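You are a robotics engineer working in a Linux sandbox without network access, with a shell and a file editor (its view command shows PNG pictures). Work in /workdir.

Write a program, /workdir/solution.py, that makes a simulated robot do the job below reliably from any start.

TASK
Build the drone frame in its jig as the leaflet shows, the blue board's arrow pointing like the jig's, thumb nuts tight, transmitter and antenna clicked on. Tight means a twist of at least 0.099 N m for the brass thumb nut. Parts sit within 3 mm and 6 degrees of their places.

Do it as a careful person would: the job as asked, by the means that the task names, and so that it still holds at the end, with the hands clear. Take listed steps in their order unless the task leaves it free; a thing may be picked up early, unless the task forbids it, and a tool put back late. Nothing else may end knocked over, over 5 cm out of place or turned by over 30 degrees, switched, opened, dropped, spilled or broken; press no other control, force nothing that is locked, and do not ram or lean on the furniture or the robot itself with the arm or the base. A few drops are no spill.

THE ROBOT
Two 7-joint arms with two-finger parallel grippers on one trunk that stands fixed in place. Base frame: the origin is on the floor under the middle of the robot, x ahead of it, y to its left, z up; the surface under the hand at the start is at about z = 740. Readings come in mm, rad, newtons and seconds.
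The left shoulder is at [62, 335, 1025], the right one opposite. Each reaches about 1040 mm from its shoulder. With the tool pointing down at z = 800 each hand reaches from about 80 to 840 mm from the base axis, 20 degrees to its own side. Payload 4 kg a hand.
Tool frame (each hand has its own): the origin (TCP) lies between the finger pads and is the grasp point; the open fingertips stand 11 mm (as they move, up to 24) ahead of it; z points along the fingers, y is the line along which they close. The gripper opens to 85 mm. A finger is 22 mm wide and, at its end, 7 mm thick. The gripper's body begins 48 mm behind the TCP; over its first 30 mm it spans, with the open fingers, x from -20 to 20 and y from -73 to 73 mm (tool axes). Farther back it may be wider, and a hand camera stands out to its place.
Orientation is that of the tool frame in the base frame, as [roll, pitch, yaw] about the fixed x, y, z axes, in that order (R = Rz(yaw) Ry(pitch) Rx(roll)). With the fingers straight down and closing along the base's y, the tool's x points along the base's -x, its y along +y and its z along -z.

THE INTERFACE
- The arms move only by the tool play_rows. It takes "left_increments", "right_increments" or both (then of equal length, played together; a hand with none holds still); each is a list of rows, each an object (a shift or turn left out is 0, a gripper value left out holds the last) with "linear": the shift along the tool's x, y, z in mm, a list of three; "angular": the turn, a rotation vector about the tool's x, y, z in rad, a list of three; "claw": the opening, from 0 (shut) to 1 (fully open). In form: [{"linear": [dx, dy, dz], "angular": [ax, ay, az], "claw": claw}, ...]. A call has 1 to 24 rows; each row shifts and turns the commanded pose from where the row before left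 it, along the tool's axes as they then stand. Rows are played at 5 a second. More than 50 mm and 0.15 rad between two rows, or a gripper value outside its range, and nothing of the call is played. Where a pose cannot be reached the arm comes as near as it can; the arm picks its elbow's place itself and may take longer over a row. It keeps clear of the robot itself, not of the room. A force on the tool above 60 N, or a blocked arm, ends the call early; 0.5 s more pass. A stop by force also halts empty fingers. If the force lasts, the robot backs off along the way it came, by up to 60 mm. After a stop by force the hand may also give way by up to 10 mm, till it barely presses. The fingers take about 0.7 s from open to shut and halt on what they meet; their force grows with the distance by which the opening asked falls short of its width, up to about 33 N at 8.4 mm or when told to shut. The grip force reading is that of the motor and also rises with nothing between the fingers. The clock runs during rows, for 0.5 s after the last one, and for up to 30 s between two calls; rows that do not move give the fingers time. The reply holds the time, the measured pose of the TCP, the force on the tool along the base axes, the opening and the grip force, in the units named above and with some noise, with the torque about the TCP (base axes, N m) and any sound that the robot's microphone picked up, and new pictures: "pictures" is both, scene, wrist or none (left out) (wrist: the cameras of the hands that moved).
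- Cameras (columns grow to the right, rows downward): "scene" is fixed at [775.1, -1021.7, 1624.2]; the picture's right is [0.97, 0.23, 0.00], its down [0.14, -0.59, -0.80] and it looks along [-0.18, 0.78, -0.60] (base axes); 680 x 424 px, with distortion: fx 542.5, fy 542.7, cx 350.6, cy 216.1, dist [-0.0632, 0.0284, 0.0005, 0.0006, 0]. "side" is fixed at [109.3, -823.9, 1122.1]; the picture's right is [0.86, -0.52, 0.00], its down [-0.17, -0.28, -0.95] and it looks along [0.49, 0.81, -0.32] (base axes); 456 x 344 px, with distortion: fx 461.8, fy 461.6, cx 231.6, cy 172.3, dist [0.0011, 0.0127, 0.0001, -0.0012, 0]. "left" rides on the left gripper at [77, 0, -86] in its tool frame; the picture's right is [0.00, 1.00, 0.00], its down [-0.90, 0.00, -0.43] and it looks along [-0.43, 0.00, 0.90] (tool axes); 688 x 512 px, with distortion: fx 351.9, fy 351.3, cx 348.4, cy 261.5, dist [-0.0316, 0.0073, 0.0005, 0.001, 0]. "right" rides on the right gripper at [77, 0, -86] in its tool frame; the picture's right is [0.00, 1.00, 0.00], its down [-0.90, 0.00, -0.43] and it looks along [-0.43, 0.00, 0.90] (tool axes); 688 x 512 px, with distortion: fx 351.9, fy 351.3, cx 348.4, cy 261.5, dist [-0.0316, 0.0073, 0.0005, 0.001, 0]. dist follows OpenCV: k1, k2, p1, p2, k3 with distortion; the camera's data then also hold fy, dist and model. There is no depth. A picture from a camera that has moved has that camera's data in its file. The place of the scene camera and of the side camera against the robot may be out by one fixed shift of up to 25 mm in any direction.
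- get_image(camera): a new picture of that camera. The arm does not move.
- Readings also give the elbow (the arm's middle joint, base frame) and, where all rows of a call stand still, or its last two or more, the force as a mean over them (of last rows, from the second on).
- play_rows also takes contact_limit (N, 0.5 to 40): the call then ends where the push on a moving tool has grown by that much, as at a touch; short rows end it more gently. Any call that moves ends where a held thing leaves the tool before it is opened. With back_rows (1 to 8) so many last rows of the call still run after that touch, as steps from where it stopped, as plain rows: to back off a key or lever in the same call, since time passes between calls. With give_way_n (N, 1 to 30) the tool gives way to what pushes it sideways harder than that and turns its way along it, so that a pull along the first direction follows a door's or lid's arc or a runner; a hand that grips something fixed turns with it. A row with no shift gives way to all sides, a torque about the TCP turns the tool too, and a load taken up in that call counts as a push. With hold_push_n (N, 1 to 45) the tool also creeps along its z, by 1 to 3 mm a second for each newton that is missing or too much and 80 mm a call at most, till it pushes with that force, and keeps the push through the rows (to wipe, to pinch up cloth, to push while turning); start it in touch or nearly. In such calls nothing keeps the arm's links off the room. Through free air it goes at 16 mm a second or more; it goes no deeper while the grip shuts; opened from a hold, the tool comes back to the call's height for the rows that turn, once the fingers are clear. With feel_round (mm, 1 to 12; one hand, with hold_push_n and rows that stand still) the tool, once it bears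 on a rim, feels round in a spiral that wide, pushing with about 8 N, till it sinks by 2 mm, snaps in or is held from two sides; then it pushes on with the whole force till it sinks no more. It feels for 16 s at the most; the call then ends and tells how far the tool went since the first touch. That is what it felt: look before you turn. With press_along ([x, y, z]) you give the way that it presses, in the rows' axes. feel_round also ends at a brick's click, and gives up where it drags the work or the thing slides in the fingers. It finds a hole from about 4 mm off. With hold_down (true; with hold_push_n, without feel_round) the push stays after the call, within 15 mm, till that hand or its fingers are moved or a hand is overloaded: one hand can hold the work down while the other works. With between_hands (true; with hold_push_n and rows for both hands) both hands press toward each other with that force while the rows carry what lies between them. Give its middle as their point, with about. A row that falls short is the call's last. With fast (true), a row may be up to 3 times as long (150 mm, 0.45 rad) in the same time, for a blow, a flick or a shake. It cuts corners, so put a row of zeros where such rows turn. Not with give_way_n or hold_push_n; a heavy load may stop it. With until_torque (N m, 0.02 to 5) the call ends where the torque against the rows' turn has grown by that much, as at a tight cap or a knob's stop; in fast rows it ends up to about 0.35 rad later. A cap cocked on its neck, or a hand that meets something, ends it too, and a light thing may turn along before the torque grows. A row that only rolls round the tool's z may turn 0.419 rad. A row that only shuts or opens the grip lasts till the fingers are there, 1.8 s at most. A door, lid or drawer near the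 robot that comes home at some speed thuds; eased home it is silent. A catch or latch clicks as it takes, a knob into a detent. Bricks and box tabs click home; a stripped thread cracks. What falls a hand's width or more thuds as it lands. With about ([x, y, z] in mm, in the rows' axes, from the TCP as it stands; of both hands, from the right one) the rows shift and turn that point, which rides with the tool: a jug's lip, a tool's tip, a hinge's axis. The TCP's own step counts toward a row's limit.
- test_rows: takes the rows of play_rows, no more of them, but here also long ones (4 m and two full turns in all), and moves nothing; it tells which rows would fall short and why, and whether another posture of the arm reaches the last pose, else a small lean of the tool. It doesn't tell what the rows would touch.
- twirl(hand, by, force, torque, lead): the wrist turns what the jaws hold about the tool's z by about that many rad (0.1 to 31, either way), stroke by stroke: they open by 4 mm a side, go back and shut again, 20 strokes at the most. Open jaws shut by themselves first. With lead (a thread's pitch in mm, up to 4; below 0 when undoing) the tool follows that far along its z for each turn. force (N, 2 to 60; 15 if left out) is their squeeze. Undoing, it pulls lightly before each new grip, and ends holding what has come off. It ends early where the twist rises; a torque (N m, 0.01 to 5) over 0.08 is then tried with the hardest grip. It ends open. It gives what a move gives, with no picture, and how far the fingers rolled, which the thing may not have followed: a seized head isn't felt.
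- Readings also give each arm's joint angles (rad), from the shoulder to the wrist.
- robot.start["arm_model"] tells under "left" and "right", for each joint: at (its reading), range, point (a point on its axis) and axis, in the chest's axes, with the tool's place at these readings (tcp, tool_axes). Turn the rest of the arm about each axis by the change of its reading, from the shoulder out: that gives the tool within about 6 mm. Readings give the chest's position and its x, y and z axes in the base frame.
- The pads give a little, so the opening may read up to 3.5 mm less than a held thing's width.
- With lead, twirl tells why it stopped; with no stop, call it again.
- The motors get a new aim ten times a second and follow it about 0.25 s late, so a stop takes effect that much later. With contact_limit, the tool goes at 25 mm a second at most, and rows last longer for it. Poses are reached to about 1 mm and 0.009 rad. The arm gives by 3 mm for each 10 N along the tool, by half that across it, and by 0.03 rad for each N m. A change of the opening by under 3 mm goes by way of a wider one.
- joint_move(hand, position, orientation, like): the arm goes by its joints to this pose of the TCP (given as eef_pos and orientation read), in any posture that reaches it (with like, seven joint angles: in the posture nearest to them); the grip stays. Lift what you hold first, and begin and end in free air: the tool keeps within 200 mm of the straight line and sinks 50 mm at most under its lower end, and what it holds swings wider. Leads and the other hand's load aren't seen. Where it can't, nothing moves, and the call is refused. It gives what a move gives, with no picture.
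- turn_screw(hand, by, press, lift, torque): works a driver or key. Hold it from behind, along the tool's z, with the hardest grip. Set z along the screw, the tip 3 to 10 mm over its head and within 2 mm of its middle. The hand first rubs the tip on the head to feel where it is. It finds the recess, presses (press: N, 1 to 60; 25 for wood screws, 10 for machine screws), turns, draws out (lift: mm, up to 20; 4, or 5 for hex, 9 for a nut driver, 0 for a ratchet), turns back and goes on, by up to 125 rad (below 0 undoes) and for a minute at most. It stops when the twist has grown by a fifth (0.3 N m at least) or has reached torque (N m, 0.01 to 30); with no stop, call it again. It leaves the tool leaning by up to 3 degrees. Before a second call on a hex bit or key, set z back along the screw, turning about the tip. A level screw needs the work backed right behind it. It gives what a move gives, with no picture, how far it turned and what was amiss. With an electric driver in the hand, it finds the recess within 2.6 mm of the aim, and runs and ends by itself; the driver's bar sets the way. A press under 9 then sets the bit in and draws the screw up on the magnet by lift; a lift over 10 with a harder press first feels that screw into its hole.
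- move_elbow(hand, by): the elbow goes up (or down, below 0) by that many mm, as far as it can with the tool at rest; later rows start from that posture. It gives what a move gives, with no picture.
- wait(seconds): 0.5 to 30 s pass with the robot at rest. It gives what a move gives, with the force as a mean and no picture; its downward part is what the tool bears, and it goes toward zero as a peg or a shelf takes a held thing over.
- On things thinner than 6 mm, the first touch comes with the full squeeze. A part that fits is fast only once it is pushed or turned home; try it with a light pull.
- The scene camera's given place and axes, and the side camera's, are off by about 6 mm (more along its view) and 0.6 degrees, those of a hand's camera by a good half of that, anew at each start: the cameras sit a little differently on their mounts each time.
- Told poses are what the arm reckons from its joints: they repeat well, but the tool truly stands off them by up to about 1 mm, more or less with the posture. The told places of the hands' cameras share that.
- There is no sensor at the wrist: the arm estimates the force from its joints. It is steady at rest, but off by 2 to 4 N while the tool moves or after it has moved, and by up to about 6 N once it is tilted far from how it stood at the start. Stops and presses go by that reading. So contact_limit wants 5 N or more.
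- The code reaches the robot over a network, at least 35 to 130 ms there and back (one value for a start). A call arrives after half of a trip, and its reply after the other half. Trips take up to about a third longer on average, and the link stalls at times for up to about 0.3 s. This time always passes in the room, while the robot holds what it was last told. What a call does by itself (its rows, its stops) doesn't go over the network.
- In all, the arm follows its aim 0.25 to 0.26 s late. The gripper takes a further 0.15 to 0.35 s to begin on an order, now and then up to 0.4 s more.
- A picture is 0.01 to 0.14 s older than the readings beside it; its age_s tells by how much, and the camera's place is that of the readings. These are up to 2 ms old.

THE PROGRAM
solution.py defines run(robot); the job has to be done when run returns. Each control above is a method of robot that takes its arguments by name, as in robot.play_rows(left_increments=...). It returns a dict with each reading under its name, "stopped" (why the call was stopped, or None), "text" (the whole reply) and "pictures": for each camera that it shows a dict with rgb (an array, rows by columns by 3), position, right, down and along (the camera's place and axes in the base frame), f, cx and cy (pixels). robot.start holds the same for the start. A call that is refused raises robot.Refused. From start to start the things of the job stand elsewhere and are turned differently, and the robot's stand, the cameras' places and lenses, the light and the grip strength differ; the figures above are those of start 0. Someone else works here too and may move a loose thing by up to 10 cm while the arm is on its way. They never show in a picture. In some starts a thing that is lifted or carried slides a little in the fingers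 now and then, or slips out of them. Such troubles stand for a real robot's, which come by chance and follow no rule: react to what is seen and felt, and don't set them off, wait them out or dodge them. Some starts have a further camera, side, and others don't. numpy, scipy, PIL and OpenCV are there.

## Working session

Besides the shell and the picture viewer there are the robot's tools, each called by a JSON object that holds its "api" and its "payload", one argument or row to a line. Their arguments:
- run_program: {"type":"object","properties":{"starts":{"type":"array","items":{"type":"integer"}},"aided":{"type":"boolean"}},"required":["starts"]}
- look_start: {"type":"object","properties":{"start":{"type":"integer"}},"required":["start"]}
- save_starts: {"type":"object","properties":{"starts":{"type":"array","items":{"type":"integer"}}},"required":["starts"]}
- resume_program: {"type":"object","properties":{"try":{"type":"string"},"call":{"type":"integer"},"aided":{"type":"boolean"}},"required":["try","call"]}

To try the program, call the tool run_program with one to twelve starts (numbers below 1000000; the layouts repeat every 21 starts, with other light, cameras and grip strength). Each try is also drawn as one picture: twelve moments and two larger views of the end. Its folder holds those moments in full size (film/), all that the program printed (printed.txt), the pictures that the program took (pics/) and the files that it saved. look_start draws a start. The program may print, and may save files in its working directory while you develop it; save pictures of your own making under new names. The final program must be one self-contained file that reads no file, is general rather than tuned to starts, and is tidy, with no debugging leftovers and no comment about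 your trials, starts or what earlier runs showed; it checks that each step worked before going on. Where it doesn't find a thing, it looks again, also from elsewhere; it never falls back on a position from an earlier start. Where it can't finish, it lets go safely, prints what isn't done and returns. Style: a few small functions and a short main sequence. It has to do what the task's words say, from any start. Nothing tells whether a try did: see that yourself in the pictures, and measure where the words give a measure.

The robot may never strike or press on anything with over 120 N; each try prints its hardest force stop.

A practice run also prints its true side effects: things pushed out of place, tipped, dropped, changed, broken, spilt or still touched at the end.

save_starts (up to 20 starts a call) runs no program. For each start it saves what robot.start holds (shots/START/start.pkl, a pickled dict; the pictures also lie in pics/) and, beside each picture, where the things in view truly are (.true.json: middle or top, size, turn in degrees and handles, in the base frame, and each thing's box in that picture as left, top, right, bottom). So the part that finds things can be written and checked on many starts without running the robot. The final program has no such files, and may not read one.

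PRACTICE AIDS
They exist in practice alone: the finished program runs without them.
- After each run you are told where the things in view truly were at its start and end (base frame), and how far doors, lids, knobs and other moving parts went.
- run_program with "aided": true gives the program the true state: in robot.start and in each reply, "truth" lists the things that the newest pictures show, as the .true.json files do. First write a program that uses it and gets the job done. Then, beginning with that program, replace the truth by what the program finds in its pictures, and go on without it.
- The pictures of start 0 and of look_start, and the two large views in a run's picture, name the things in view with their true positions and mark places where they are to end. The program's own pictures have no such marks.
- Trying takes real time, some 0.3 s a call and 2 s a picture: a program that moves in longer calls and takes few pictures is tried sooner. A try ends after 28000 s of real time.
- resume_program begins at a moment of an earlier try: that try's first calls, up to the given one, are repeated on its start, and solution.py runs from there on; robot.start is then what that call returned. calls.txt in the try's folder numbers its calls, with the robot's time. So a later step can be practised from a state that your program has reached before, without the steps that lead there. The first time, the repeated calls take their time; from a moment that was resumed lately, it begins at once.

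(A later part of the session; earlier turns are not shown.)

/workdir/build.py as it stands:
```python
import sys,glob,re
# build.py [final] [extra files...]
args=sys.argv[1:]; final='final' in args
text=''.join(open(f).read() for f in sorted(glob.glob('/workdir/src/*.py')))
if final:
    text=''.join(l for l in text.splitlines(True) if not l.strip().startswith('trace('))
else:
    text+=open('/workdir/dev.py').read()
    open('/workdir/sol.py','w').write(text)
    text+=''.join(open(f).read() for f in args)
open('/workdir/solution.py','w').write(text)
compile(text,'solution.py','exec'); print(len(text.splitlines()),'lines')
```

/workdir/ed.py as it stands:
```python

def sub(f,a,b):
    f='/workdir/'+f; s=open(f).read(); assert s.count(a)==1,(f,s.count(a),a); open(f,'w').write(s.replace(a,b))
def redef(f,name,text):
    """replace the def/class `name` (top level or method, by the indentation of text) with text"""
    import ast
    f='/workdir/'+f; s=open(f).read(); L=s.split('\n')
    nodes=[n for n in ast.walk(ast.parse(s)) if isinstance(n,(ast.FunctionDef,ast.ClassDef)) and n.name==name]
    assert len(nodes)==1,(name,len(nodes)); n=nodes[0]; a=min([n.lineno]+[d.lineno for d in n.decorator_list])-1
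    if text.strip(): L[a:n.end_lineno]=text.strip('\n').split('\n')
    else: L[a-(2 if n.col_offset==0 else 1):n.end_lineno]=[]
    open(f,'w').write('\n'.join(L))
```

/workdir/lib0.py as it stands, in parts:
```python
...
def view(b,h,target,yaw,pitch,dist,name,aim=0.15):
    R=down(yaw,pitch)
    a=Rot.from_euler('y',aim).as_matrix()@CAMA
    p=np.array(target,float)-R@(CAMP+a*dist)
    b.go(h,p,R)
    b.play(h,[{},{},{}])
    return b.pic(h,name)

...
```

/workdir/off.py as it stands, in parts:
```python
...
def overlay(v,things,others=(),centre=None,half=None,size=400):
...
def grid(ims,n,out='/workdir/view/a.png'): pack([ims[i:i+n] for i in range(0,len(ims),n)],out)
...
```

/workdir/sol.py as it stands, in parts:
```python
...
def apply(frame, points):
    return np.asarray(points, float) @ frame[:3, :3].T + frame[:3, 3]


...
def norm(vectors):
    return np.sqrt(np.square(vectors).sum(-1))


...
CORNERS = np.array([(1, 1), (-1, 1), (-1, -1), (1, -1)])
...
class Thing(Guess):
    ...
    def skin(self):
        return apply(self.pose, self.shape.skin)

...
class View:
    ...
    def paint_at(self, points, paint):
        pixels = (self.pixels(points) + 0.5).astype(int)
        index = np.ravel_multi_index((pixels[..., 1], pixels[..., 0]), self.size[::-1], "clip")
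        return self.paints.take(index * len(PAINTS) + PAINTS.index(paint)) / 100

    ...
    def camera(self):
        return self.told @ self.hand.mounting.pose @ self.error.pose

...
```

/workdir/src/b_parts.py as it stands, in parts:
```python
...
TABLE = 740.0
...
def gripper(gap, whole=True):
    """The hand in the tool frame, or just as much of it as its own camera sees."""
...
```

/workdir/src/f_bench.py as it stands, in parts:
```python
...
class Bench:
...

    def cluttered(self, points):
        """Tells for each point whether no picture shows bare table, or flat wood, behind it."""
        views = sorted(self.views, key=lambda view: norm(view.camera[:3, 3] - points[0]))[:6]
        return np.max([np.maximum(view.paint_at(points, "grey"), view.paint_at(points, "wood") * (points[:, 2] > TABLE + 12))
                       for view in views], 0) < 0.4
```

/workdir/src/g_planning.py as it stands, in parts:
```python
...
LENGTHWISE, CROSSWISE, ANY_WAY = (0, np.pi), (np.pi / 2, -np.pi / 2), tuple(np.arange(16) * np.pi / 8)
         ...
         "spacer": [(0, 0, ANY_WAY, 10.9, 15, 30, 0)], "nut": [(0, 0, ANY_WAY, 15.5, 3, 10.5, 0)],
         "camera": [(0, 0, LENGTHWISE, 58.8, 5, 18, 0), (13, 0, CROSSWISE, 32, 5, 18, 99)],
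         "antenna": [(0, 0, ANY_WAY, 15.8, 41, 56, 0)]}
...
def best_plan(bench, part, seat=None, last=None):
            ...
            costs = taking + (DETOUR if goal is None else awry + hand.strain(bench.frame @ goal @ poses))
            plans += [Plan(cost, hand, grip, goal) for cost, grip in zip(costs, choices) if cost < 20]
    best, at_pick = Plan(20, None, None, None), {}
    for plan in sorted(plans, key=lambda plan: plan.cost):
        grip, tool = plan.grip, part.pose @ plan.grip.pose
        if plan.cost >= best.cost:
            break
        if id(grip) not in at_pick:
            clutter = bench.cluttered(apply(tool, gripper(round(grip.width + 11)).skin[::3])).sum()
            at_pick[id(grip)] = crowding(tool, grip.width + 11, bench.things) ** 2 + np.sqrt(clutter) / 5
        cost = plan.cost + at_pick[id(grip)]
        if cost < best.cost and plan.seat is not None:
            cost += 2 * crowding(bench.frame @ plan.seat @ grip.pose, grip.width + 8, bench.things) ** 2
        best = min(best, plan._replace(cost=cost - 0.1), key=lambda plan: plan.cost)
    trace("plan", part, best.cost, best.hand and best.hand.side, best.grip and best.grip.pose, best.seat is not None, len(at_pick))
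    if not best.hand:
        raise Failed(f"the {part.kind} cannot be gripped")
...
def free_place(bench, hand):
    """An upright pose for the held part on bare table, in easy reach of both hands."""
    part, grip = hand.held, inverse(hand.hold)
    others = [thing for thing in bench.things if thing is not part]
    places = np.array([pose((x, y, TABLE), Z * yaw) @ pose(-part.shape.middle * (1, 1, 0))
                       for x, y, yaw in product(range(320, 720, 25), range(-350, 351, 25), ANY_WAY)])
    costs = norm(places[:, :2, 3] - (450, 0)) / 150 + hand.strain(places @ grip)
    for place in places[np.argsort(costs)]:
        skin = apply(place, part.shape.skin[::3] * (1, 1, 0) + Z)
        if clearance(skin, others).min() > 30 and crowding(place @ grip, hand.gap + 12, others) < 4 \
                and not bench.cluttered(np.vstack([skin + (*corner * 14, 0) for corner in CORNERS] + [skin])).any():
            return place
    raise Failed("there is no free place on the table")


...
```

```bash
cd /workdir && python - <<'E'
from ed import *
G='src/g_planning.py'
sub(G,"(13, 0, CROSSWISE, 32, 5, 18, 99)]","*((0, y, CROSSWISE, 16.8, 3, 18, 2) for y in (-28.5, 28.5))]")
redef('src/f_bench.py','cluttered','''
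    def clutter(self, points):
        """How many of the lower points no picture shows with bare table, or flat wood, behind them."""
        views = sorted(self.views, key=lambda view: norm(view.camera[:3, 3] - points[0]))[:6]
        points = points[points[:, 2] < TABLE + 95]
        flat = [view.paint_at(points, "grey") + view.paint_at(points, "wood") * (points[:, 2] > TABLE + 12) for view in views]
        return (np.max(flat, 0) < 0.55).sum()
''')
sub(G,"bench.cluttered(apply(tool, gripper(round(grip.width + 11)).skin[::3])).sum()","bench.clutter(apply(tool, gripper(round(grip.width + 11)).skin[::3]))")
sub(G,"not bench.cluttered(np.vstack([skin + (*corner * 14, 0) for corner in CORNERS] + [skin])).any()","not bench.clutter(np.vstack([skin + (*corner * 14, 0) for corner in CORNERS] + [skin]))")
E
export OMP_NUM_THREADS=1 OPENBLAS_NUM_THREADS=1; python build.py; (python t_det.py 115 116 118 120; python t_plan.py 115 116 118 120) > /tmp/a & (python t_det.py 121 123 124 126; python t_plan.py 121 123 124 126) > /tmp/b; wait; cat /tmp/a /tmp/b
```

```text
1217 lines
115 leaflet [819.0, 68.0] 1s; spa 76 74 69 56|0; top 56|0; red 76|0; blu 61|0; ant |25 SHORT; nut 71 68 66 39t44|21; cam 74|19; ora 65 61|19; sil 61 57|56; mid 63|5; tra 59|10; bot 60|0 30s
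116 leaflet [827.0, 68.0] 1s; spa 74 72 71 55|0; top 88|0; red 81|11; blu 62|0; ant 44|15; nut 77 76 71 62|28; cam 65|13; ora 61 61|9; sil 63 56|47; mid 64t7|7; tra 65|8; bot 64|11 41s
118 leaflet [802.0, 132.0] 1s; spa 78 75 74 73|0; top 89|0; red 79|21; blu 56|0; ant 47|15; nut 78 76 71 71|30; cam 67|17; ora 64 56|12; sil 64 63|48; mid 68|4; tra 54|36; bot 67|0 40s
120 leaflet [809.0, 105.0] 1s; spa 71 71 67 66|0; top 91|0; red 84|0; blu 72t18|0; ant 58|14; nut 78 75 74t8 67|0; cam 73|19; ora 66 58|8; sil 57 50|57; mid 65t12|9; tra 65t18|21; bot 76|0 59s
115 bot r0.4; ora r0.2; ora l0.3; sil r1.7 p0.2; sil r3.6 p0.4; mid l1.1; tra l0.8; red l0.8; blu l9.5 p1.0 >495,-125; blu l0.5; spa r0.2; spa l0.4; spa r0.2; spa r0.2; cam l4.2 p0.2; top l1.1; nut r0.2; nut r3.2 >445,0; nut l0.2; nut l0.2; nut l5.0 p1.0 >495,-100; nut l0.2; NONE 3s
116 nut! l3.3 >420,0; bot l1.5; ora r0.4; ora l0.4; sil r2.3 p0.2; sil r0.8; mid r0.3; tra l5.8 p0.6 >470,-25; tra l0.3; red l1.2; blu l0.4; spa r0.2; spa l0.2; spa r0.2; spa r0.2; cam l2.5 p0.2; top l2.5; nut r0.2; nut l0.2; nut r0.2; nut r0.7; ant r3.7 p0.2 >445,0; ant l0.2 4s
118 bot r0.3; ora r0.2; ora r0.3; sil r3.2 >420,-75; sil l0.3; sil r0.4; mid l0.6; tra l0.3; red l1.4; blu l1.0; spa r0.2; spa r1.5 p0.2; spa r0.2; spa r0.2; cam l10.2 p1.0 >445,-100; cam r0.3; top l1.1; nut r3.8 p0.4 >445,50; nut r0.2; nut r3.2 >445,50; nut l0.2; nut r0.7; nut r0.2; ant l0.2 4s
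120 spa! l3.2 >445,25; nut! r3.2 >395,0; bot r1.1; ora r5.6 p0.6 >420,100; ora r0.2; ora r0.3; sil r1.7 p0.2; sil r1.1; mid l0.4; tra l1.1; red l0.2; blu l2.3; spa r1.6 p0.2; spa l0.2; spa l0.2; spa r0.2; cam l4.9 p0.6 >445,-75; cam r0.3; top l0.7; nut l0.4; nut l0.2; nut r0.4; nut r0.3; ant r6.7 p1.0 >445,0; ant l0.2 4s
121 leaflet [767.0, 26.0] 1s; spa 73 73 68 57|0; top 55|0; red 89|9; blu 67|0; ant 40|8; nut 72 69 69 57|16; cam 75|18; ora 62 62|9; sil 56 45|54; mid 57|5; tra 66|10; bot 61|14 49s
123 leaflet [823.0, -58.0] 1s; spa 77 76 75 73|0; top 64|0; red 83|0; blu 64t6|0; ant 45|11; nut 79 76 71 33t59|31 MISS [[582.0, -520.0, 745.0]] [[588.0, -519.0, 741.0]]; cam 71|10; ora 69 67|17; sil 57 51|56; mid 58|15; tra 57|4; bot 68|12 62s
124 leaflet [823.0, 26.0] 1s; spa 69 69 65 59|0; top 70|0; red 77|0; blu 65t23|0; ant 41|11; nut 77 73 67 46t58|31; cam 72|9; ora 64 54|12; sil 52 41|54; mid 58|5; tra 56|26; bot 75|0 55s
126 leaflet [748.0, 133.0] 1s; spa 75 69 66 66|0; top 86|0; red 80|0; blu 55|0; ant 53|15; nut 74 72 67 64|0; cam 66|14; ora 62 60|12; sil 52 41|57; mid 66|0; tra 61|8; bot 67|22 36s
121 ant! r3.2 >420,0; bot r0.5; ora l0.2; ora r0.2; sil r4.0 p0.4 >370,25; sil l2.3; sil l0.2; mid l0.6; tra l0.7; red l0.2; blu l1.5; spa r0.2; spa r0.2; spa r0.2; spa l0.2; cam l0.5; top l1.0; nut r0.2; nut r0.3; nut r0.2; nut r0.7; ant l0.2 3s
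123 nut! r3.9 >420,0; nut! r3.9 p0.2 >420,50; bot l1.8; ora r0.3; ora l0.4; sil r1.3; sil r0.4; mid l1.2; tra l0.5; red l1.0; blu l0.3; spa r0.2; spa r0.2; spa r0.4; spa r0.2; cam l6.2 p0.2 >345,-25; cam l0.6; top l1.4; nut r0.2; nut r0.2; nut l0.3; FAIL nut; ant r3.5 p0.2 >445,0; ant r0.2 4sTraceback (most recent call last):
  File "/workdir/t_plan.py", line 21, in <module>
    p.pose=free_place(b,plan.hand); out[-1]+=f" >{p.middle[0]:.0f},{p.middle[1]:.0f}"
           ~~~~~~~~~~^^^^^^^^^^^^^
  File "/workdir/sol.py", line 1020, in free_place
    raise Failed("there is no free place on the table")
sol.Failed: there is no free place on the table
```

{"api": "run_program", "payload": {
  "starts": [4,116,118,121]
}}

```text
start 4: the program ran to its end; ended at 168 s after 107 calls; force stops 0; side effects: fr bottom is still touched; picture: runs/011_start4/film.png
truly, at the start (base frame, mm): bottom plate middle [398.0, 44.0, 765.0], turned 76.0 degrees; middle plate middle [511.0, 206.0, 763.0], turned 100.0 degrees; top plate middle [672.0, 200.0, 754.0], turned -91.0 degrees; orange motor arm middle [460.0, -238.0, 757.0], turned 27.0 degrees; orange motor arm middle [556.0, -523.0, 757.0], turned -153.0 degrees; silver motor arm middle [590.0, -266.0, 757.0], turned 75.0 degrees; silver motor arm middle [665.0, -290.0, 757.0], turned -95.0 degrees; purple spacer middle [321.0, -441.0, 755.0], turned 142.0 degrees; purple spacer middle [372.0, -398.0, 755.0], turned 4.0 degrees; purple spacer middle [528.0, -325.0, 755.0], turned 158.0 degrees; purple spacer middle [499.0, -319.0, 755.0], turned -102.0 degrees; red speed controller middle [581.0, 376.0, 754.0], turned -85.0 degrees; blue flight controller middle [863.0, 284.0, 744.0], turned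 -62.0 degrees; orange camera middle [750.0, 227.0, 750.0], turned 11.0 degrees; brass thumb nut middle [741.0, -202.0, 745.0], turned 7.0 degrees; brass thumb nut middle [810.0, -410.0, 745.0], turned -19.0 degrees
truly, at the end (base frame, mm): bottom plate middle [587.0, -50.0, 793.0], turned 90.0 degrees; middle plate middle [511.0, 206.0, 763.0], turned 100.0 degrees; top plate middle [672.0, 200.0, 754.0], turned -91.0 degrees; orange motor arm middle [460.0, -238.0, 757.0], turned 27.0 degrees; orange motor arm middle [556.0, -523.0, 757.0], turned -153.0 degrees; silver motor arm middle [590.0, -266.0, 757.0], turned 75.0 degrees; silver motor arm middle [665.0, -290.0, 757.0], turned -95.0 degrees; purple spacer middle [321.0, -441.0, 755.0], turned 142.0 degrees; purple spacer middle [372.0, -398.0, 755.0], turned 4.0 degrees; purple spacer middle [528.0, -325.0, 755.0], turned 158.0 degrees; purple spacer middle [499.0, -319.0, 755.0], turned -102.0 degrees; red speed controller middle [581.0, 376.0, 754.0], turned -85.0 degrees; blue flight controller middle [863.0, 284.0, 744.0], turned -62.0 degrees; orange camera middle [750.0, 227.0, 750.0], turned 11.0 degrees; brass thumb nut middle [741.0, -202.0, 745.0], turned 7.0 degrees; brass thumb nut middle [810.0, -410.0, 745.0], turned -19.0 degrees
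Not finished, as . Still to fit: bottom plate

start 116: the program ran to its end; ended at 196 s after 123 calls; force stops 0; side effects: fr bottom is still touched; picture: runs/011_start116/film.png
truly, at the start (base frame, mm): bottom plate middle [634.0, 304.0, 777.0], turned -78.0 degrees; middle plate middle [498.0, 64.0, 757.0], turned -102.0 degrees; top plate middle [696.0, 345.0, 754.0], turned -74.0 degrees; orange motor arm middle [476.0, -118.0, 757.0], turned 34.0 degrees; orange motor arm middle [665.0, -168.0, 757.0], turned -92.0 degrees; silver motor arm middle [588.0, -203.0, 757.0], turned -99.0 degrees; silver motor arm middle [714.0, -191.0, 757.0], turned -89.0 degrees; purple spacer middle [778.0, -233.0, 755.0], turned 99.0 degrees; purple spacer middle [637.0, -309.0, 763.0], turned 53.0 degrees; purple spacer middle [779.0, -385.0, 755.0], turned 91.0 degrees; purple spacer middle [358.0, -215.0, 755.0], turned 174.0 degrees; red speed controller middle [556.0, 465.0, 754.0], turned -82.0 degrees; blue flight controller middle [391.0, 257.0, 744.0], turned -9.0 degrees; orange camera middle [796.0, 429.0, 750.0], turned -128.0 degrees; brass thumb nut middle [505.0, -351.0, 753.0], turned 120.0 degrees; brass thumb nut middle [687.0, 138.0, 754.0], turned 52.0 degrees
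truly, at the end (base frame, mm): bottom plate middle [638.0, 50.0, 793.0], turned 90.0 degrees; middle plate middle [498.0, 64.0, 757.0], turned -102.0 degrees; top plate middle [698.0, 345.0, 754.0], turned -74.0 degrees; orange motor arm middle [476.0, -118.0, 757.0], turned 34.0 degrees; orange motor arm middle [665.0, -168.0, 757.0], turned -92.0 degrees; silver motor arm middle [588.0, -203.0, 757.0], turned -99.0 degrees; silver motor arm middle [714.0, -191.0, 757.0], turned -89.0 degrees; purple spacer middle [778.0, -233.0, 755.0], turned 99.0 degrees; purple spacer middle [637.0, -309.0, 763.0], turned 53.0 degrees; purple spacer middle [779.0, -385.0, 755.0], turned 91.0 degrees; purple spacer middle [358.0, -215.0, 755.0], turned 174.0 degrees; red speed controller middle [556.0, 465.0, 754.0], turned -82.0 degrees; blue flight controller middle [391.0, 257.0, 744.0], turned -9.0 degrees; orange camera middle [796.0, 429.0, 750.0], turned -128.0 degrees; brass thumb nut middle [505.0, -351.0, 753.0], turned 120.0 degrees; brass thumb nut middle [420.0, 2.0, 745.0], turned -26.0 degrees
Not finished, as . Still to fit: bottom plate

start 118: the program ran to its end; ended at 207 s after 139 calls; force stops 0; side effects: fr arm1 is still touched; picture: runs/011_start118/film.png
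truly, at the start (base frame, mm): bottom plate middle [438.0, 294.0, 771.0], turned -158.0 degrees; middle plate middle [647.0, 249.0, 763.0], turned -103.0 degrees; top plate middle [725.0, 291.0, 754.0], turned -89.0 degrees; orange motor arm middle [456.0, 129.0, 757.0], turned 12.0 degrees; orange motor arm middle [414.0, 31.0, 757.0], turned -46.0 degrees; silver motor arm middle [610.0, -191.0, 757.0], turned 68.0 degrees; silver motor arm middle [752.0, -166.0, 757.0], turned 170.0 degrees; purple spacer middle [745.0, -254.0, 755.0], turned 132.0 degrees; purple spacer middle [423.0, -386.0, 755.0], turned 43.0 degrees; purple spacer middle [476.0, -92.0, 755.0], turned -88.0 degrees; purple spacer middle [442.0, -242.0, 755.0], turned 72.0 degrees; red speed controller middle [552.0, 466.0, 754.0], turned -102.0 degrees; blue flight controller middle [595.0, 372.0, 744.0], turned -102.0 degrees; orange camera middle [872.0, 397.0, 750.0], turned 157.0 degrees; brass thumb nut middle [471.0, -353.0, 745.0], turned 20.0 degrees; brass thumb nut middle [731.0, -342.0, 753.0], turned 51.0 degrees
truly, at the end (base frame, mm): bottom plate middle [637.0, 50.0, 789.0], turned -90.0 degrees; middle plate middle [647.0, 249.0, 763.0], turned -103.0 degrees; top plate middle [725.0, 291.0, 754.0], turned -89.0 degrees; orange motor arm middle [365.0, 138.0, 757.0], turned 23.0 degrees; orange motor arm middle [414.0, 31.0, 757.0], turned -46.0 degrees; silver motor arm middle [610.0, -191.0, 757.0], turned 68.0 degrees; silver motor arm middle [752.0, -166.0, 757.0], turned 170.0 degrees; purple spacer middle [745.0, -254.0, 755.0], turned 132.0 degrees; purple spacer middle [423.0, -386.0, 755.0], turned 43.0 degrees; purple spacer middle [476.0, -92.0, 755.0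], turned -88.0 degrees; purple spacer middle [442.0, -242.0, 755.0], turned 72.0 degrees; red speed controller middle [552.0, 466.0, 754.0], turned -102.0 degrees; blue flight controller middle [595.0, 372.0, 744.0], turned -102.0 degrees; brass thumb nut middle [471.0, -353.0, 745.0], turned 20.0 degrees; brass thumb nut middle [731.0, -342.0, 753.0], turned 51.0 degrees; brass thumb nut middle [884.0, -195.0, 745.0], turned 20.0 degrees
Not finished, as the fingers missed the orange arm. Still to fit: orange arm

start 121: the program ran to its end; ended at 216 s after 139 calls; force stops 0; side effects: fr arm1 is still touched; picture: runs/011_start121/film.png
truly, at the start (base frame, mm): bottom plate middle [320.0, 191.0, 771.0], turned 50.0 degrees; middle plate middle [592.0, 265.0, 765.0], turned -86.0 degrees; top plate middle [607.0, 250.0, 754.0], turned -79.0 degrees; orange motor arm middle [340.0, -54.0, 757.0], turned -33.0 degrees; orange motor arm middle [468.0, -162.0, 757.0], turned 168.0 degrees; silver motor arm middle [363.0, -244.0, 757.0], turned 96.0 degrees; silver motor arm middle [824.0, -257.0, 757.0], turned -134.0 degrees; purple spacer middle [502.0, 39.0, 764.0], turned -53.0 degrees; purple spacer middle [688.0, -193.0, 755.0], turned 11.0 degrees; purple spacer middle [765.0, -423.0, 755.0], turned -98.0 degrees; purple spacer middle [623.0, -261.0, 755.0], turned 7.0 degrees; red speed controller middle [488.0, 385.0, 754.0], turned -90.0 degrees; blue flight controller middle [606.0, 432.0, 744.0], turned -53.0 degrees; orange camera middle [706.0, 309.0, 750.0], turned -121.0 degrees; brass thumb nut middle [567.0, -174.0, 745.0], turned -70.0 degrees; brass thumb nut middle [596.0, -347.0, 753.0], turned -1.0 degrees
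truly, at the end (base frame, mm): bottom plate middle [588.0, 0.0, 789.0], turned 90.0 degrees; middle plate middle [592.0, 265.0, 765.0], turned -86.0 degrees; top plate middle [607.0, 250.0, 754.0], turned -79.0 degrees; orange motor arm middle [340.0, -54.0, 757.0], turned -33.0 degrees; orange motor arm middle [468.0, -162.0, 757.0], turned 168.0 degrees; silver motor arm middle [363.0, -244.0, 757.0], turned 96.0 degrees; silver motor arm middle [824.0, -257.0, 757.0], turned -134.0 degrees; purple spacer middle [502.0, 39.0, 764.0], turned -53.0 degrees; purple spacer middle [688.0, -193.0, 755.0], turned 11.0 degrees; purple spacer middle [765.0, -423.0, 755.0], turned -98.0 degrees; purple spacer middle [623.0, -261.0, 755.0], turned 7.0 degrees; red speed controller middle [488.0, 385.0, 754.0], turned -90.0 degrees; blue flight controller middle [606.0, 432.0, 744.0], turned -53.0 degrees; orange camera middle [706.0, 309.0, 750.0], turned -121.0 degrees; brass thumb nut middle [567.0, -174.0, 745.0], turned -70.0 degrees; brass thumb nut middle [596.0, -347.0, 753.0], turned -1.0 degrees
Not finished, as the fingers missed the orange arm. Still to fit: orange arm
```

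```bash
cd /workdir; cat > lg <<'E'
#!/bin/bash
# lg RUN [from-time [to-time]] : compact log
awk -v a=${2:-0} -v b=${3:-1e9} '$1>=a && $1<=b' runs/$1/log.txt | sed -E "s/ q\[[^]]*\]//; s/stopped in row ([0-9]+) \((left|right) hand\): the force on the tool changed.*tool got/TOUCH\1/; s/'contact_limit'/cl/; s/ +/ /g" | cut -c1-${W:-200}
E
chmod +x lg; ./lg 011_start4 130; grep -h calibrated runs/011*/log.txt;  grep -c move_elbow runs/011*/log.txt; ./lg 011_start118 160
```

```text
 138.0 . r move_elbow {'by': 150} [566.90 -90.50 914.10 y142.9 l-0.0,0.1] e(-0.05 0.26 0.06 0.01 0.02 -0.13) g85.2 F[1.1, 1.8, -0.2] {'right hand out of reach, approached as far as the arm can': 'row 
 140.7 . r 10 [291.80 79.20 869.70 y76.6 l-0.3,-0.1] e(-1.12 -0.55 -0.30 -0.22 -0.27 0.12) g85.2 F[-0.4, 0.7, 1.6] 
 141.5 . r 1 [292.00 78.10 868.80 y76.7 l-0.3,-0.0] e(-0.14 -1.27 -0.99 -0.11 -0.05 0.19) g85.2 F[0.1, 0.5, 1.5] 
 141.5 # picture 25
 141.5 located <bottom plate [395.91 45.04 740.97 y76.6 t-0.0,0.0]> 0.63
 141.5 plan <bottom plate [395.91 45.04 740.97 y76.6 t-0.0,0.0]> -1.07 right [0.00 0.00 20.47 y0.0 l-0.0,-0.0] True 1
 143.4 . r 2 [292.00 78.10 868.80 y76.7 l-0.3,-0.0] e(-0.14 -1.27 -0.99 -0.11 -0.05 0.19) g69.1 F[1.2, 0.7, 1.4] 
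 145.1 . r 5 [395.50 44.50 795.90 y76.7 l-0.3,-0.0] e(-0.42 -0.56 -0.53 -0.28 -0.03 0.09) g69.1 F[1.3, 1.6, -0.2] 
 145.9 . r 1 [395.20 44.20 795.90 y76.7 l-0.3,-0.0] e(-0.43 -0.47 -0.16 -0.17 -0.02 0.05) g69.1 F[1.8, 1.1, -0.8] 
 145.9 # picture 26
 145.9 located <bottom plate [396.22 44.86 740.76 y76.5 t-0.1,0.1]> 0.61
 145.9 plan <bottom plate [396.22 44.86 740.76 y76.5 t-0.1,0.1]> -1.07 right [0.00 0.00 20.47 y0.0 l-0.0,-0.0] True 1
 147.4 . r 2 [396.70 44.80 795.90 y76.7 l0.2,0.3] e(0.42 -0.12 -0.33 0.24 0.23 0.20) g69.1 F[1.5, -1.0, 0.3] 
 148.2 . r 1 [396.10 44.70 768.40 y76.7 l0.2,0.2] e(-0.14 -0.18 0.17 0.22 0.12 0.20) g69.1 F[0.4, 1.0, 0.2] 
 150.0 . r 6 {cl: 6} [396.40 44.80 758.10 y76.7 l0.2,0.2] e(0.24 0.02 -0.22 0.17 0.10 0.16) g69.1 F[1.1, 1.6, 1.5] 
 152.0 . r 2 [396.40 44.60 759.20 y76.6 l-0.1,0.0] e(0.24 -0.18 0.88 -0.10 -0.07 0.05) g58.0 F[1.0, 0.7, 4.0] 
 152.0 grasped [-0.24, 0.0, 2.03]
 152.8 . r 1 [396.00 44.50 787.00 y76.6 l-0.1,0.0] e(-0.16 -0.28 -1.32 -0.10 -0.07 0.05) g58.0 F[-0.2, 1.1, -0.7] 
 155.3 . r 9 [586.90 -48.70 800.60 y90.1 l0.3,-0.2] e(0.75 0.25 2.12 0.31 -0.34 0.03) g58.0 F[1.9, 0.1, -1.6] 
 156.1 . r 1 [586.50 -48.80 798.70 y90.1 l0.2,0.0] e(-0.17 -0.02 -1.26 0.07 0.04 -0.04) g58.0 F[1.1, 0.1, -0.4] 
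 156.1 # picture 27
 156.1 measured <jig [586.10 -48.97 740.76 y-89.9 t-0.0,0.2]> (0.00 0.00 0.00 0.00 0.00 0.00)
 156.1 held (0.33 0.51 0.15 0.14 -0.04 0.12) 0.55
 156.1 off (0.48 -0.52 -7.44 -0.21 0.02 0.19)
 157.4 . r 1 [585.40 -49.40 790.40 y90.1 l0.2,0.0] e(-0.31 0.12 -1.44 0.18 -0.04 -0.15) g58.0 F[-0.5, 1.0, 0.5] 
 158.2 . r 1 [585.10 -49.40 791.40 y90.1 l0.2,0.0] e(-0.61 0.12 -0.44 0.18 -0.04 -0.15) g58.0 F[-1.1, 0.9, 1.7] 
 159.2 . r 1 [586.30 -49.80 791.70 y90.1 l-0.3,-0.2] e(0.59 -0.28 -0.14 -0.28 -0.29 -0.09) g58.0 F[0.3, 0.6, -0.3] 
 160.1 . r 1 [586.30 -50.00 791.70 y90.1 l-0.3,-0.2] e(0.59 -0.48 -0.14 -0.28 -0.29 -0.09) g58.0 F[-0.6, 0.5, -0.9] 
 160.9 . r 1 [585.60 -49.40 792.70 y90.5 l0.2,0.1] e(-0.11 0.12 0.86 0.18 0.01 0.31) g58.0 F[-0.3, -0.4, -0.5] 
 161.7 . r 1 [585.40 -49.10 792.20 y90.5 l0.2,0.1] e(-0.25 0.35 -0.11 0.15 0.01 0.25) g58.0 F[1.1, 0.5, -0.1] 
 161.7 # picture 28
 161.7 measured <jig [586.10 -48.95 740.74 y-89.9 t-0.0,0.2]> (0.00 0.00 0.00 0.00 0.00 0.00)
 161.7 held (-0.07 0.03 0.12 -0.05 0.01 -0.03) 0.56
 161.7 off (1.74 -0.13 -0.65 -0.17 -0.02 -0.33)
 162.9 . r 1 [585.60 -49.20 791.90 y90.6 l0.2,0.1] e(-0.09 0.26 -0.05 0.15 -0.04 0.39) g58.0 F[1.0, 1.9, 0.6] 
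 163.8 . r 1 [585.50 -49.10 791.40 y90.1 l-0.1,0.6] e(-0.19 0.36 -0.55 -0.14 0.47 -0.13) g58.0 F[0.7, 0.4, 1.0] 
 164.6 . r 1 [585.60 -49.20 791.70 y90.1 l-0.0,0.5] e(-0.09 0.26 -0.25 -0.02 0.36 -0.13) g58.0 F[1.0, 1.0, 1.6] 
 165.5 . r 1 [585.80 -49.60 791.40 y90.1 l0.2,0.1] e(0.11 -0.14 -0.55 0.15 -0.04 -0.13) g58.0 F[0.1, 1.3, 0.3] 
 167.1 . r 5 {cl: 6} [586.60 -49.20 786.90 y90.2 l0.2,-0.2] e(0.85 0.34 5.21 0.18 -0.33 0.01) g58.0 F[3.4, 2.3, -2.5] TOUCH5"}
 167.1 short 3.95 (-1.02 -0.33 -3.96 -0.21 0.34 0.01)
 168.0 . r 1 [586.60 -49.20 787.00 y90.2 l0.1,-0.2] e(0.00 0.00 0.10 -0.11 -0.00 0.00) g58.0 F[3.0, 2.4, -2.5] 
 168.0 # picture 29
   57.5 calibrated <jig [638.41 50.04 740.03 y-90.0 t-0.1,0.1]> (1.87 -1.42 3.59 -0.08 -0.05 0.07) 0.84
  103.3 calibrated <jig [636.82 50.45 740.02 y-89.9 t-0.0,0.1]> (-0.51 0.45 4.07 -0.49 -0.03 0.02) 0.88
   59.6 calibrated <jig [639.18 51.08 740.03 y-89.9 t0.1,-0.0]> (0.49 -0.53 -2.19 0.27 0.06 0.16) 0.88
  102.8 calibrated <jig [637.26 50.92 739.99 y-90.0 t0.0,-0.0]> (-2.69 -0.86 -2.98 0.04 0.13 -0.02) 0.92
   64.7 calibrated <jig [589.39 0.51 739.98 y-89.9 t-0.0,-0.1]> (0.94 1.18 -0.02 -0.17 0.15 -0.08) 0.92
  112.6 calibrated <jig [586.68 1.02 739.82 y-89.9 t-0.0,-0.0]> (0.40 1.61 -3.73 -0.14 -0.07 0.36) 0.90
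   60.1 calibrated <jig [588.47 -49.51 740.02 y-89.9 t0.0,0.1]> (2.37 -0.49 1.92 -0.10 -0.07 -0.02) 0.89
  106.4 calibrated <jig [586.05 -48.74 740.05 y-89.9 t-0.0,0.1]> (0.36 -2.58 3.30 0.18 0.13 0.19) 0.91
runs/011_start116/log.txt:3
runs/011_start118/log.txt:4
runs/011_start121/log.txt:3
runs/011_start4/log.txt:3
 160.6 . r 1 [636.60 48.70 790.50 y90.2 l-0.2,0.0] e(0.02 -0.19 0.45 -0.14 0.12 0.07) g58.0 F[-0.3, 0.8, 0.4] 
 162.4 . r 6 {cl: 6} [637.60 49.30 781.80 y90.1 l-0.1,-0.1] e(1.01 0.51 2.45 0.06 -0.03 0.00) g58.0 F[1.2, 2.4, 2.6] 
 162.4 short 0.74 (-1.03 -0.42 -0.75 -0.03 0.01 -0.01)
 164.2 . r 2 [637.60 49.20 781.70 y90.1 l-0.1,-0.1] e(1.01 0.41 2.35 0.06 -0.03 0.00) g67.2 F[0.0, 1.4, -0.8] 
 165.2 . r 2 [636.00 49.30 824.60 y90.1 l0.0,-0.1] e(-0.59 0.51 0.25 0.11 -0.03 0.00) g67.2 F[0.9, 0.8, -0.2] 
 165.9 . r 1 [636.30 49.20 824.30 y90.1 l-0.1,-0.1] e(0.03 0.13 -0.19 0.03 -0.03 0.00) g67.2 F[0.7, 0.9, 0.6] 
 165.9 # picture 29
 165.9 measured <jig [637.38 50.30 740.31 y-90.0 t0.0,0.0]> (-0.46 -0.21 0.17 -0.05 -0.00 0.00)
 165.9 seated bottom plate (0.00 0.00 0.00 0.00 0.00 0.00) 0.69
 165.9 STEP 1 orange arm cpu 56
 165.9 plan <orange arm [417.18 121.45 740.41 y12.5 t0.4,-0.0]> -0.06 right [43.00 0.00 26.10 y0.0 l-0.0,-0.0] True 1
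 169.5 . r 12 [424.50 200.20 870.70 y12.5 l0.7,0.3] e(0.38 -0.13 0.70 0.32 0.31 -0.03) g85.1 F[0.4, 1.6, 0.5] 
 170.2 . r 1 [424.50 200.20 870.80 y12.6 l0.8,0.2] e(0.11 -0.04 0.31 0.22 0.07 0.10) g85.1 F[0.2, 1.0, 0.8] 
 170.2 # picture 30
 170.2 located <orange arm [415.16 120.63 740.66 y12.3 t-0.0,0.0]> 0.69
 170.2 plan <orange arm [415.16 120.63 740.66 y12.3 t-0.0,0.0]> -1.07 right [43.00 0.00 26.10 y0.0 l-0.0,-0.0] True 1
 172.6 . r 2 [424.50 200.20 870.80 y12.6 l0.7,0.3] e(0.11 -0.04 0.31 0.19 0.19 0.10) g24.4 F[0.1, 1.3, 0.6] 
 173.9 . r 4 [457.80 130.20 802.90 y12.3 l0.2,0.2] e(0.62 0.42 1.15 0.18 0.15 -0.02) g24.4 F[-0.6, 0.8, 0.7] 
 174.7 . r 1 [457.60 129.90 802.00 y12.4 l0.1,0.1] e(-0.01 -0.17 -0.56 -0.01 0.07 0.10) g24.4 F[-1.3, 0.9, 0.9] 
 174.7 # picture 31
 174.7 located <orange arm [415.16 120.64 740.67 y12.3 t-0.0,0.0]> 0.00
 179.4 . r 19 [500.40 -504.00 940.60 y0.2 l0.1,0.2] e(0.40 -0.75 0.60 0.09 0.17 0.23) g24.4 F[0.6, 0.3, 1.0] 
 182.3 . l 11 [407.50 74.70 917.80 y0.1 l0.1,0.1] e(-0.07 -0.33 -0.16 0.09 0.11 0.11) g85.1 F[0.2, -0.5, 1.3] 
 183.1 . l 1 [407.60 75.20 918.00 y0.2 l0.1,0.0] e(0.08 0.40 0.15 0.05 -0.05 0.13) g85.1 F[0.2, -0.5, 1.0] 
 183.1 # picture 32
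 184.8 . l 4 [407.70 185.70 917.70 y0.2 l-0.0,-0.0] e(0.13 0.67 -0.26 -0.02 -0.00 0.17) g85.1 F[1.0, -0.7, 1.3] 
 185.5 . l 1 [407.90 185.20 917.60 y0.2 l0.1,0.1] e(0.24 -0.30 -0.18 0.10 0.11 0.10) g85.1 F[0.8, -0.6, 1.5] 
 185.5 # picture 33
 187.0 . l move_elbow {'by': 150} [408.00 185.00 917.80 y0.2 l-0.0,-0.0] e(0.34 -0.50 0.02 -0.01 -0.00 0.10) g85.1 F[0.7, -0.6, 1.9] {'left hand out of reach, approached as far as the arm can': 'row 1
 188.2 . l 3 [478.10 129.50 917.80 y0.2 l0.2,0.3] e(0.53 -0.53 -0.16 0.21 0.29 0.23) g85.1 F[0.5, -1.5, 0.3] 
 188.9 . l 1 [477.60 129.80 918.10 y-0.3 l0.1,-0.0] e(-0.34 0.14 0.25 0.01 -0.11 -0.44) g85.1 F[0.1, -1.2, -0.1] 
 188.9 # picture 34
 188.9 candidate <orange arm [328.28 123.15 741.23 y23.1 t0.1,-0.2]> 0.79 0.59 3
 188.9 again [<orange arm [328.28 123.15 741.23 y23.1 t0.1,-0.2]>]
 188.9 TROUBLE the orange arm is not where it was
 188.9 plan <orange arm [386.66 61.62 740.38 y-46.1 t-0.8,0.5]> 0.36 right [43.00 0.00 26.10 y0.0 l-0.0,-0.0] True 1
 193.1 . l 10 [501.40 502.00 941.70 y-0.3 l0.1,-0.0] e(1.40 -0.35 1.70 0.09 -0.00 -0.34) g85.1 F[0.4, -0.1, 1.1] 
 196.5 . r 14 [312.50 -37.10 869.40 y-46.4 l-1.1,0.5] e(0.44 1.42 -0.60 -0.30 0.01 -0.36) g85.1 F[-0.3, 1.7, 1.3] 
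 197.2 . r 1 [312.70 -37.80 869.60 y-46.4 l-1.0,0.5] e(0.33 -0.27 0.02 -0.10 -0.08 -0.22) g85.1 F[-0.7, 2.0, 1.0] 
 197.2 # picture 35
 197.2 located <orange arm [384.90 61.13 740.97 y-46.0 t0.0,0.0]> 0.71
 197.2 plan <orange arm [384.90 61.13 740.97 y-46.0 t0.0,0.0]> -0.96 right [43.00 0.00 26.10 y0.0 l-0.0,-0.0] True 1
 199.2 . r 2 [312.70 -37.80 869.70 y-46.4 l-1.0,0.5] e(0.33 -0.27 0.12 -0.10 -0.08 -0.22) g24.4 F[-0.8, 2.3, 1.1] 
 201.0 . r 6 [414.90 29.40 801.00 y-46.2 l-0.1,0.1] e(0.13 -0.79 -1.06 -0.15 0.15 -0.18) g24.4 F[-0.1, 1.0, 0.9] 
 201.8 . r 1 [414.80 29.50 801.50 y-46.2 l-0.1,0.1] e(-0.06 -0.14 0.18 -0.01 0.01 -0.11) g24.4 F[-0.1, 1.1, 1.4] 
 201.8 # picture 36
 201.8 located <orange arm [384.78 61.06 741.22 y-46.0 t0.0,-0.0]> 0.74
 201.8 plan <orange arm [384.78 61.06 741.22 y-46.0 t0.0,-0.0]> -0.96 right [43.00 0.00 26.10 y0.0 l-0.0,-0.0] True 1
 203.1 . r 2 [415.00 30.90 802.60 y-46.2 l-0.1,0.1] e(0.37 0.79 0.29 -0.07 0.07 -0.15) g24.4 F[0.7, -0.1, 1.0] 
 203.9 . r 1 [415.10 30.30 774.60 y-46.2 l-0.1,0.1] e(0.46 0.19 0.29 -0.07 0.07 -0.15) g24.4 F[0.3, 0.7, 0.0] 
 205.3 . r 4 {cl: 6} [414.50 30.40 767.40 y-46.2 l-0.1,0.1] e(-0.39 0.19 -0.07 -0.06 0.06 -0.12) g24.4 F[0.6, 0.4, 0.2] 
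 207.0 . r 2 [414.70 30.80 768.90 y-45.7 l-0.0,0.0] e(-0.19 0.59 1.43 -0.02 0.01 0.33) g0.0 F[0.1, 0.3, 4.0] 
 207.0 TROUBLE the fingers missed the orange arm
```

```bash
cd /workdir && cat dims.py | head -70; export OMP_NUM_THREADS=1 OPENBLAS_NUM_THREADS=1; python - <<'E'
from off import *
vs=views('011_start4',[25,28])+views('011_start118',[29,36])
grid([overlay(v,[],size=688) for v in vs],2)
E
```

```text
exec(open('src/a_geometry.py').read())
import pickle,sys,json,os
from scipy.optimize import least_squares
def M_bottom(hx=80,hy=29,r=6,t=3,sx=42,sy=21,sr=2,sz=49.3,px=32.3,py=9.5,pr=1.5,pz=7):
    return Shape([block('d',0,0,hx,hy,0,t,r)]+fourfold(rod('s',sx,sy,sr,t,sz))+fourfold(rod('s',px,py,pr,t,pz)))
def M_middle(hx=79,hy=28,r=6,t=2.5,sx=42,sy=21,sr=2.3,bx=15.25,by=15.25,br=1.8,bz=21.5,px=-67,py=10,pr=1.5,pz=8):
    return Shape([block('d',0,0,hx,hy,0,t,r)]+fourfold(rod('hole',sx,sy,sr,0,t))+fourfold(rod('s',bx,by,br,t,bz))+mirrored(rod('s',px,py,pr,t,pz)))
def M_top(hx=52,hy=28,r=6,t=2.5,sx=42,sy=21,sr=2.3,gx=26,gy=18,gz=4):
    return Shape([block('d',0,0,hx,hy,0,t,r),block('g',0,0,gx,gy,t,gz,0.5)]+fourfold(rod('hole',sx,sy,sr,0,t)))
def M_red(h=20,r=4,t=6.5,s=15.25,sr=2.1,k=21,k0=2.4,k1=4.2):
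    return Shape([block('d',0,0,h,h,0,t,r),block('d',0,0,k,k,k0,k1,r)]+fourfold(rod('hole',s,s,sr,0,t)))
def M_blue(h=19,b0=3,b1=4.8,s=15.25,gr=4,gz=8,sr=2.1,cx=9,cy=16.3,cw=3,cz=7.8,ux=-15.5,uz=7.8,uhx=3.6,uhy=4.3,tail=-6,neck=6,tip=16,shaft=2.7,head=7.5):
    return Shape([block('d',0,0,h,h,b0,b1,3),block('d',ux,0,uhx,uhy,b1,uz)]+fourfold(rod('w',s,s,gr,0,gz))+fourfold(rod('hole',s,s,sr,0,gz))+mirrored(block('w',0,cy,cx,cw,0.2,cz)),[arrow('w',0,b1+.1,tail,neck,tip,shaft,head)])
def M_camera(ry=21,ro=8.3,ri=6,rz=20,cx=15,cy=13.5,chx=9,chy=3,cz=20,bx=13.5,bh=9.5,bhy=10,bz=19.5):
    return Shape(mirrored(rod('o',0,ry,ro,0,rz))+mirrored(rod('hole',0,ry,ri,0,rz))+mirrored(block('o',cx,cy,chx,chy,0,cz))+[block('d',bx,0,bh,bhy,0.5,bz),block(None,27.5,0,5,6.5,3.5,16.5)])
def M_vtx(hx=13,hy=14,r=2,t=12,sy=10,sr=1.7,cx=-5,cr=2.5,cz=19):
    return Shape([block('d',0,0,hx,hy,0,t,r),rod('b',cx,0,cr,t,cz)]+mirrored(rod('hole',0,sy,sr,0,t)))
def M_nut(r=7.9,t=10.5,sr=2.2,z0=1):
    return Shape([rod('b',0,0,r,z0,t),rod('hole',0,0,sr,z0,t)],step=1.2)
def M_spacer(r=5.5,t=30,sr=2.3):
    return Shape([rod('b',0,0,r,0,t),rod('hole',0,0,sr,0,t)],step=1.2)
def M_ant(r=6.5,t=15,sr=1.7,hr=8.5,h0=47,h1=64):
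    return Shape([rod('b',0,0,r,0,t),rod('b',0,0,sr,t,h0),rod('b',0,0,hr,h0,h1)],step=1.5)
def M_arm(x0=-20,hy=6.25,t=5,sr=2.2,px=-15,pr=1.8,mx=88,dr=15,mr=13.9,m0=8,m1=22,shr=2.5,shz=34,w0=19.5,wy=2.8,wz=7,b1=27.5,b2=57.5,bh=4,by=6.5,bz=7.5):
    return Shape([block('l',(x0+mx)/2,0,(mx-x0)/2,hy,0,t,2),rod('hole',0,0,sr,0,t),rod('hole',px,0,pr,0,t),rod('l',mx,0,dr,0,t),rod('o',mx,0,mr,m0,m1),rod('s',mx,0,shr,m1,shz),
      block('d',(w0+76)/2,0,(76-w0)/2,wy,t,wz),block('d',b1,0,bh,by,0,bz),block('d',b2,0,bh,by,0,bz)])
def M_jig(hx=126,hy=116,r=12,t=9,px=98.6,py=88.4,pr=10.5,pz=30,by=18,bz=27,ix=80.5,ox=86,iy=29.5,oy=35,ex=67,wz=34,ay=-88,tail=-30,neck=3,tip=30,shaft=7,head=20,neck2=108,tip2=122,shaft2=3.5,head2=10):
    two=((1,1),(-1,1))
    return Shape([block('l',0,0,hx,hy,0,t,r),block('g',0,0,ex+1,by,t,bz)]+mirrored(block('g',(ex+ox)/2,0,(ox-ex)/2-.2,oy-1,t,bz),two)+mirrored(block('g',(ix+ox)/2,0,(ox-ix)/2,oy,t,wz),two)
      +fourfold(block('g',(ex+ox-1)/2,(iy+oy)/2,(ox-1-ex)/2,(oy-iy)/2,t,wz))+fourfold(rod('g',px,py,pr,t,pz)),[arrow('o',ay,t,tail,neck,tip,shaft,head),arrow('o',0,t,92,neck2,tip2,shaft2,head2)],step=3)
import inspect
def defaults(f): return {k:float(v.default) for k,v in inspect.signature(f).parameters.items()}
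class V:
    def __init__(s,f):
        p=pickle.load(open(f,'rb')); s.f=f
        s.K=np.array([[p['f'],0,p['cx']],[0,p['fy'],p['cy']],[0,0,1]])
        m=cv2.initUndistortRectifyMap(s.K,np.array(p['dist']),None,s.K,(688,512),cv2.CV_32FC1)
        s.rgb=cv2.remap(p['rgb'],*m,cv2.INTER_CUBIC)
        s.lab=cv2.GaussianBlur(cv2.cvtColor(s.rgb.astype(np.float32)/255,cv2.COLOR_RGB2Lab),(0,0),0.6)
        s.T=np.eye(4); s.T[:3,:3]=Rotation.from_matrix(np.array([p['right'],p['down'],p['along']]).T).as_matrix(); s.T[:3,3]=p['position']
    def proj(s,P): return P[:,:2]/P[:,2:]*(s.K[0,0],s.K[1,1])+s.K[:2,2]
def measure(v,shape,C,reach):
    eye=inverse(C)[:3,3]; e=shape.edges(eye)
    ok=(e[:,9]>0)&~hidden(shape.solids,e[:,:3]+0.15*e[:,6:9],eye)
    uv=v.proj(apply(C,e[:,:3])); t=unit(v.proj(apply(C,e[:,:3]+0.1*e[:,3:6]))-uv); n=t[:,::-1]*(1,-1)
    ok&=(uv[:,0]>10)&(uv[:,0]<678)&(uv[:,1]>10)&((uv[:,1]<305)|((abs(uv[:,0]-348)<105)&(uv[:,1]<480)))
    i=np.nonzero(ok)[0]; s=np.arange(-reach-1.5,reach+1.6,0.5)
    g=(uv[i,None]+s[:,None]*n[i,None]).astype(np.float32)
    prof=sum(cv2.remap(v.lab,(g+k*t[i,None]).astype(np.float32),None,cv2.INTER_CUBIC) for k in(-1,0,1))/3
    mag=norm(prof[:,2:]-prof[:,:-2]); a,b,c=mag[:,:-2],mag[:,1:-1],mag[:,2:]; ss=s[2:-2]
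    sc=((b>=a)&(b>c))*np.sqrt(b)*np.exp(-.5*(ss/(reach*.6))**2); j=sc.argmax(1); k=np.arange(len(i))
    off=ss[j]+0.25*(a[k,j]-c[k,j])/(a[k,j]-2*b[k,j]+c[k,j]-1e-6)
    lower=(e[i,2]<0.3)&(e[i,8]!=0)
    w=e[i,9]*(sc[k,j]>0)*np.clip(b[k,j]/4-.2,0,1)*np.where(lower,0.3,1)
    return i,uv[i]+np.clip(off,-reach,reach)[:,None]*n[i],n[i],w
def solve(obs,params,poses,hands,dv,reaches,free,vs=(0.5,0.002)):
    # obs: (view, objkey, model, handkey)
    for reach,usefree in reaches:
        keys=[(m,k) for m in free for k in free[m]] if usefree else []
        shapes={m:globals()['M_'+m](**params[m]) for m in {o[2] for o in obs}}
        alt={(m,k):globals()['M_'+m](**{**params[m],k:params[m][k]+1e-5}) for m,k in keys}
        idx={};n=len(keys)
        for v,o,m,h in obs:
            for q in (('o',o),('h',h),('v',v.f)):
                if q not in idx: idx[q]=n;n+=6
        H=np.zeros((n,n));g=np.zeros(n);stat={}
        for v,o,m,h in obs:
            def CT(do=np.zeros(6),dc=np.zeros(6)):
                d=hands[h]+dv.setdefault(v.f,np.zeros(6))+dc
                return inverse(v.T@pose(d[:3],d[3:]))@nudged(poses[o],do)
```

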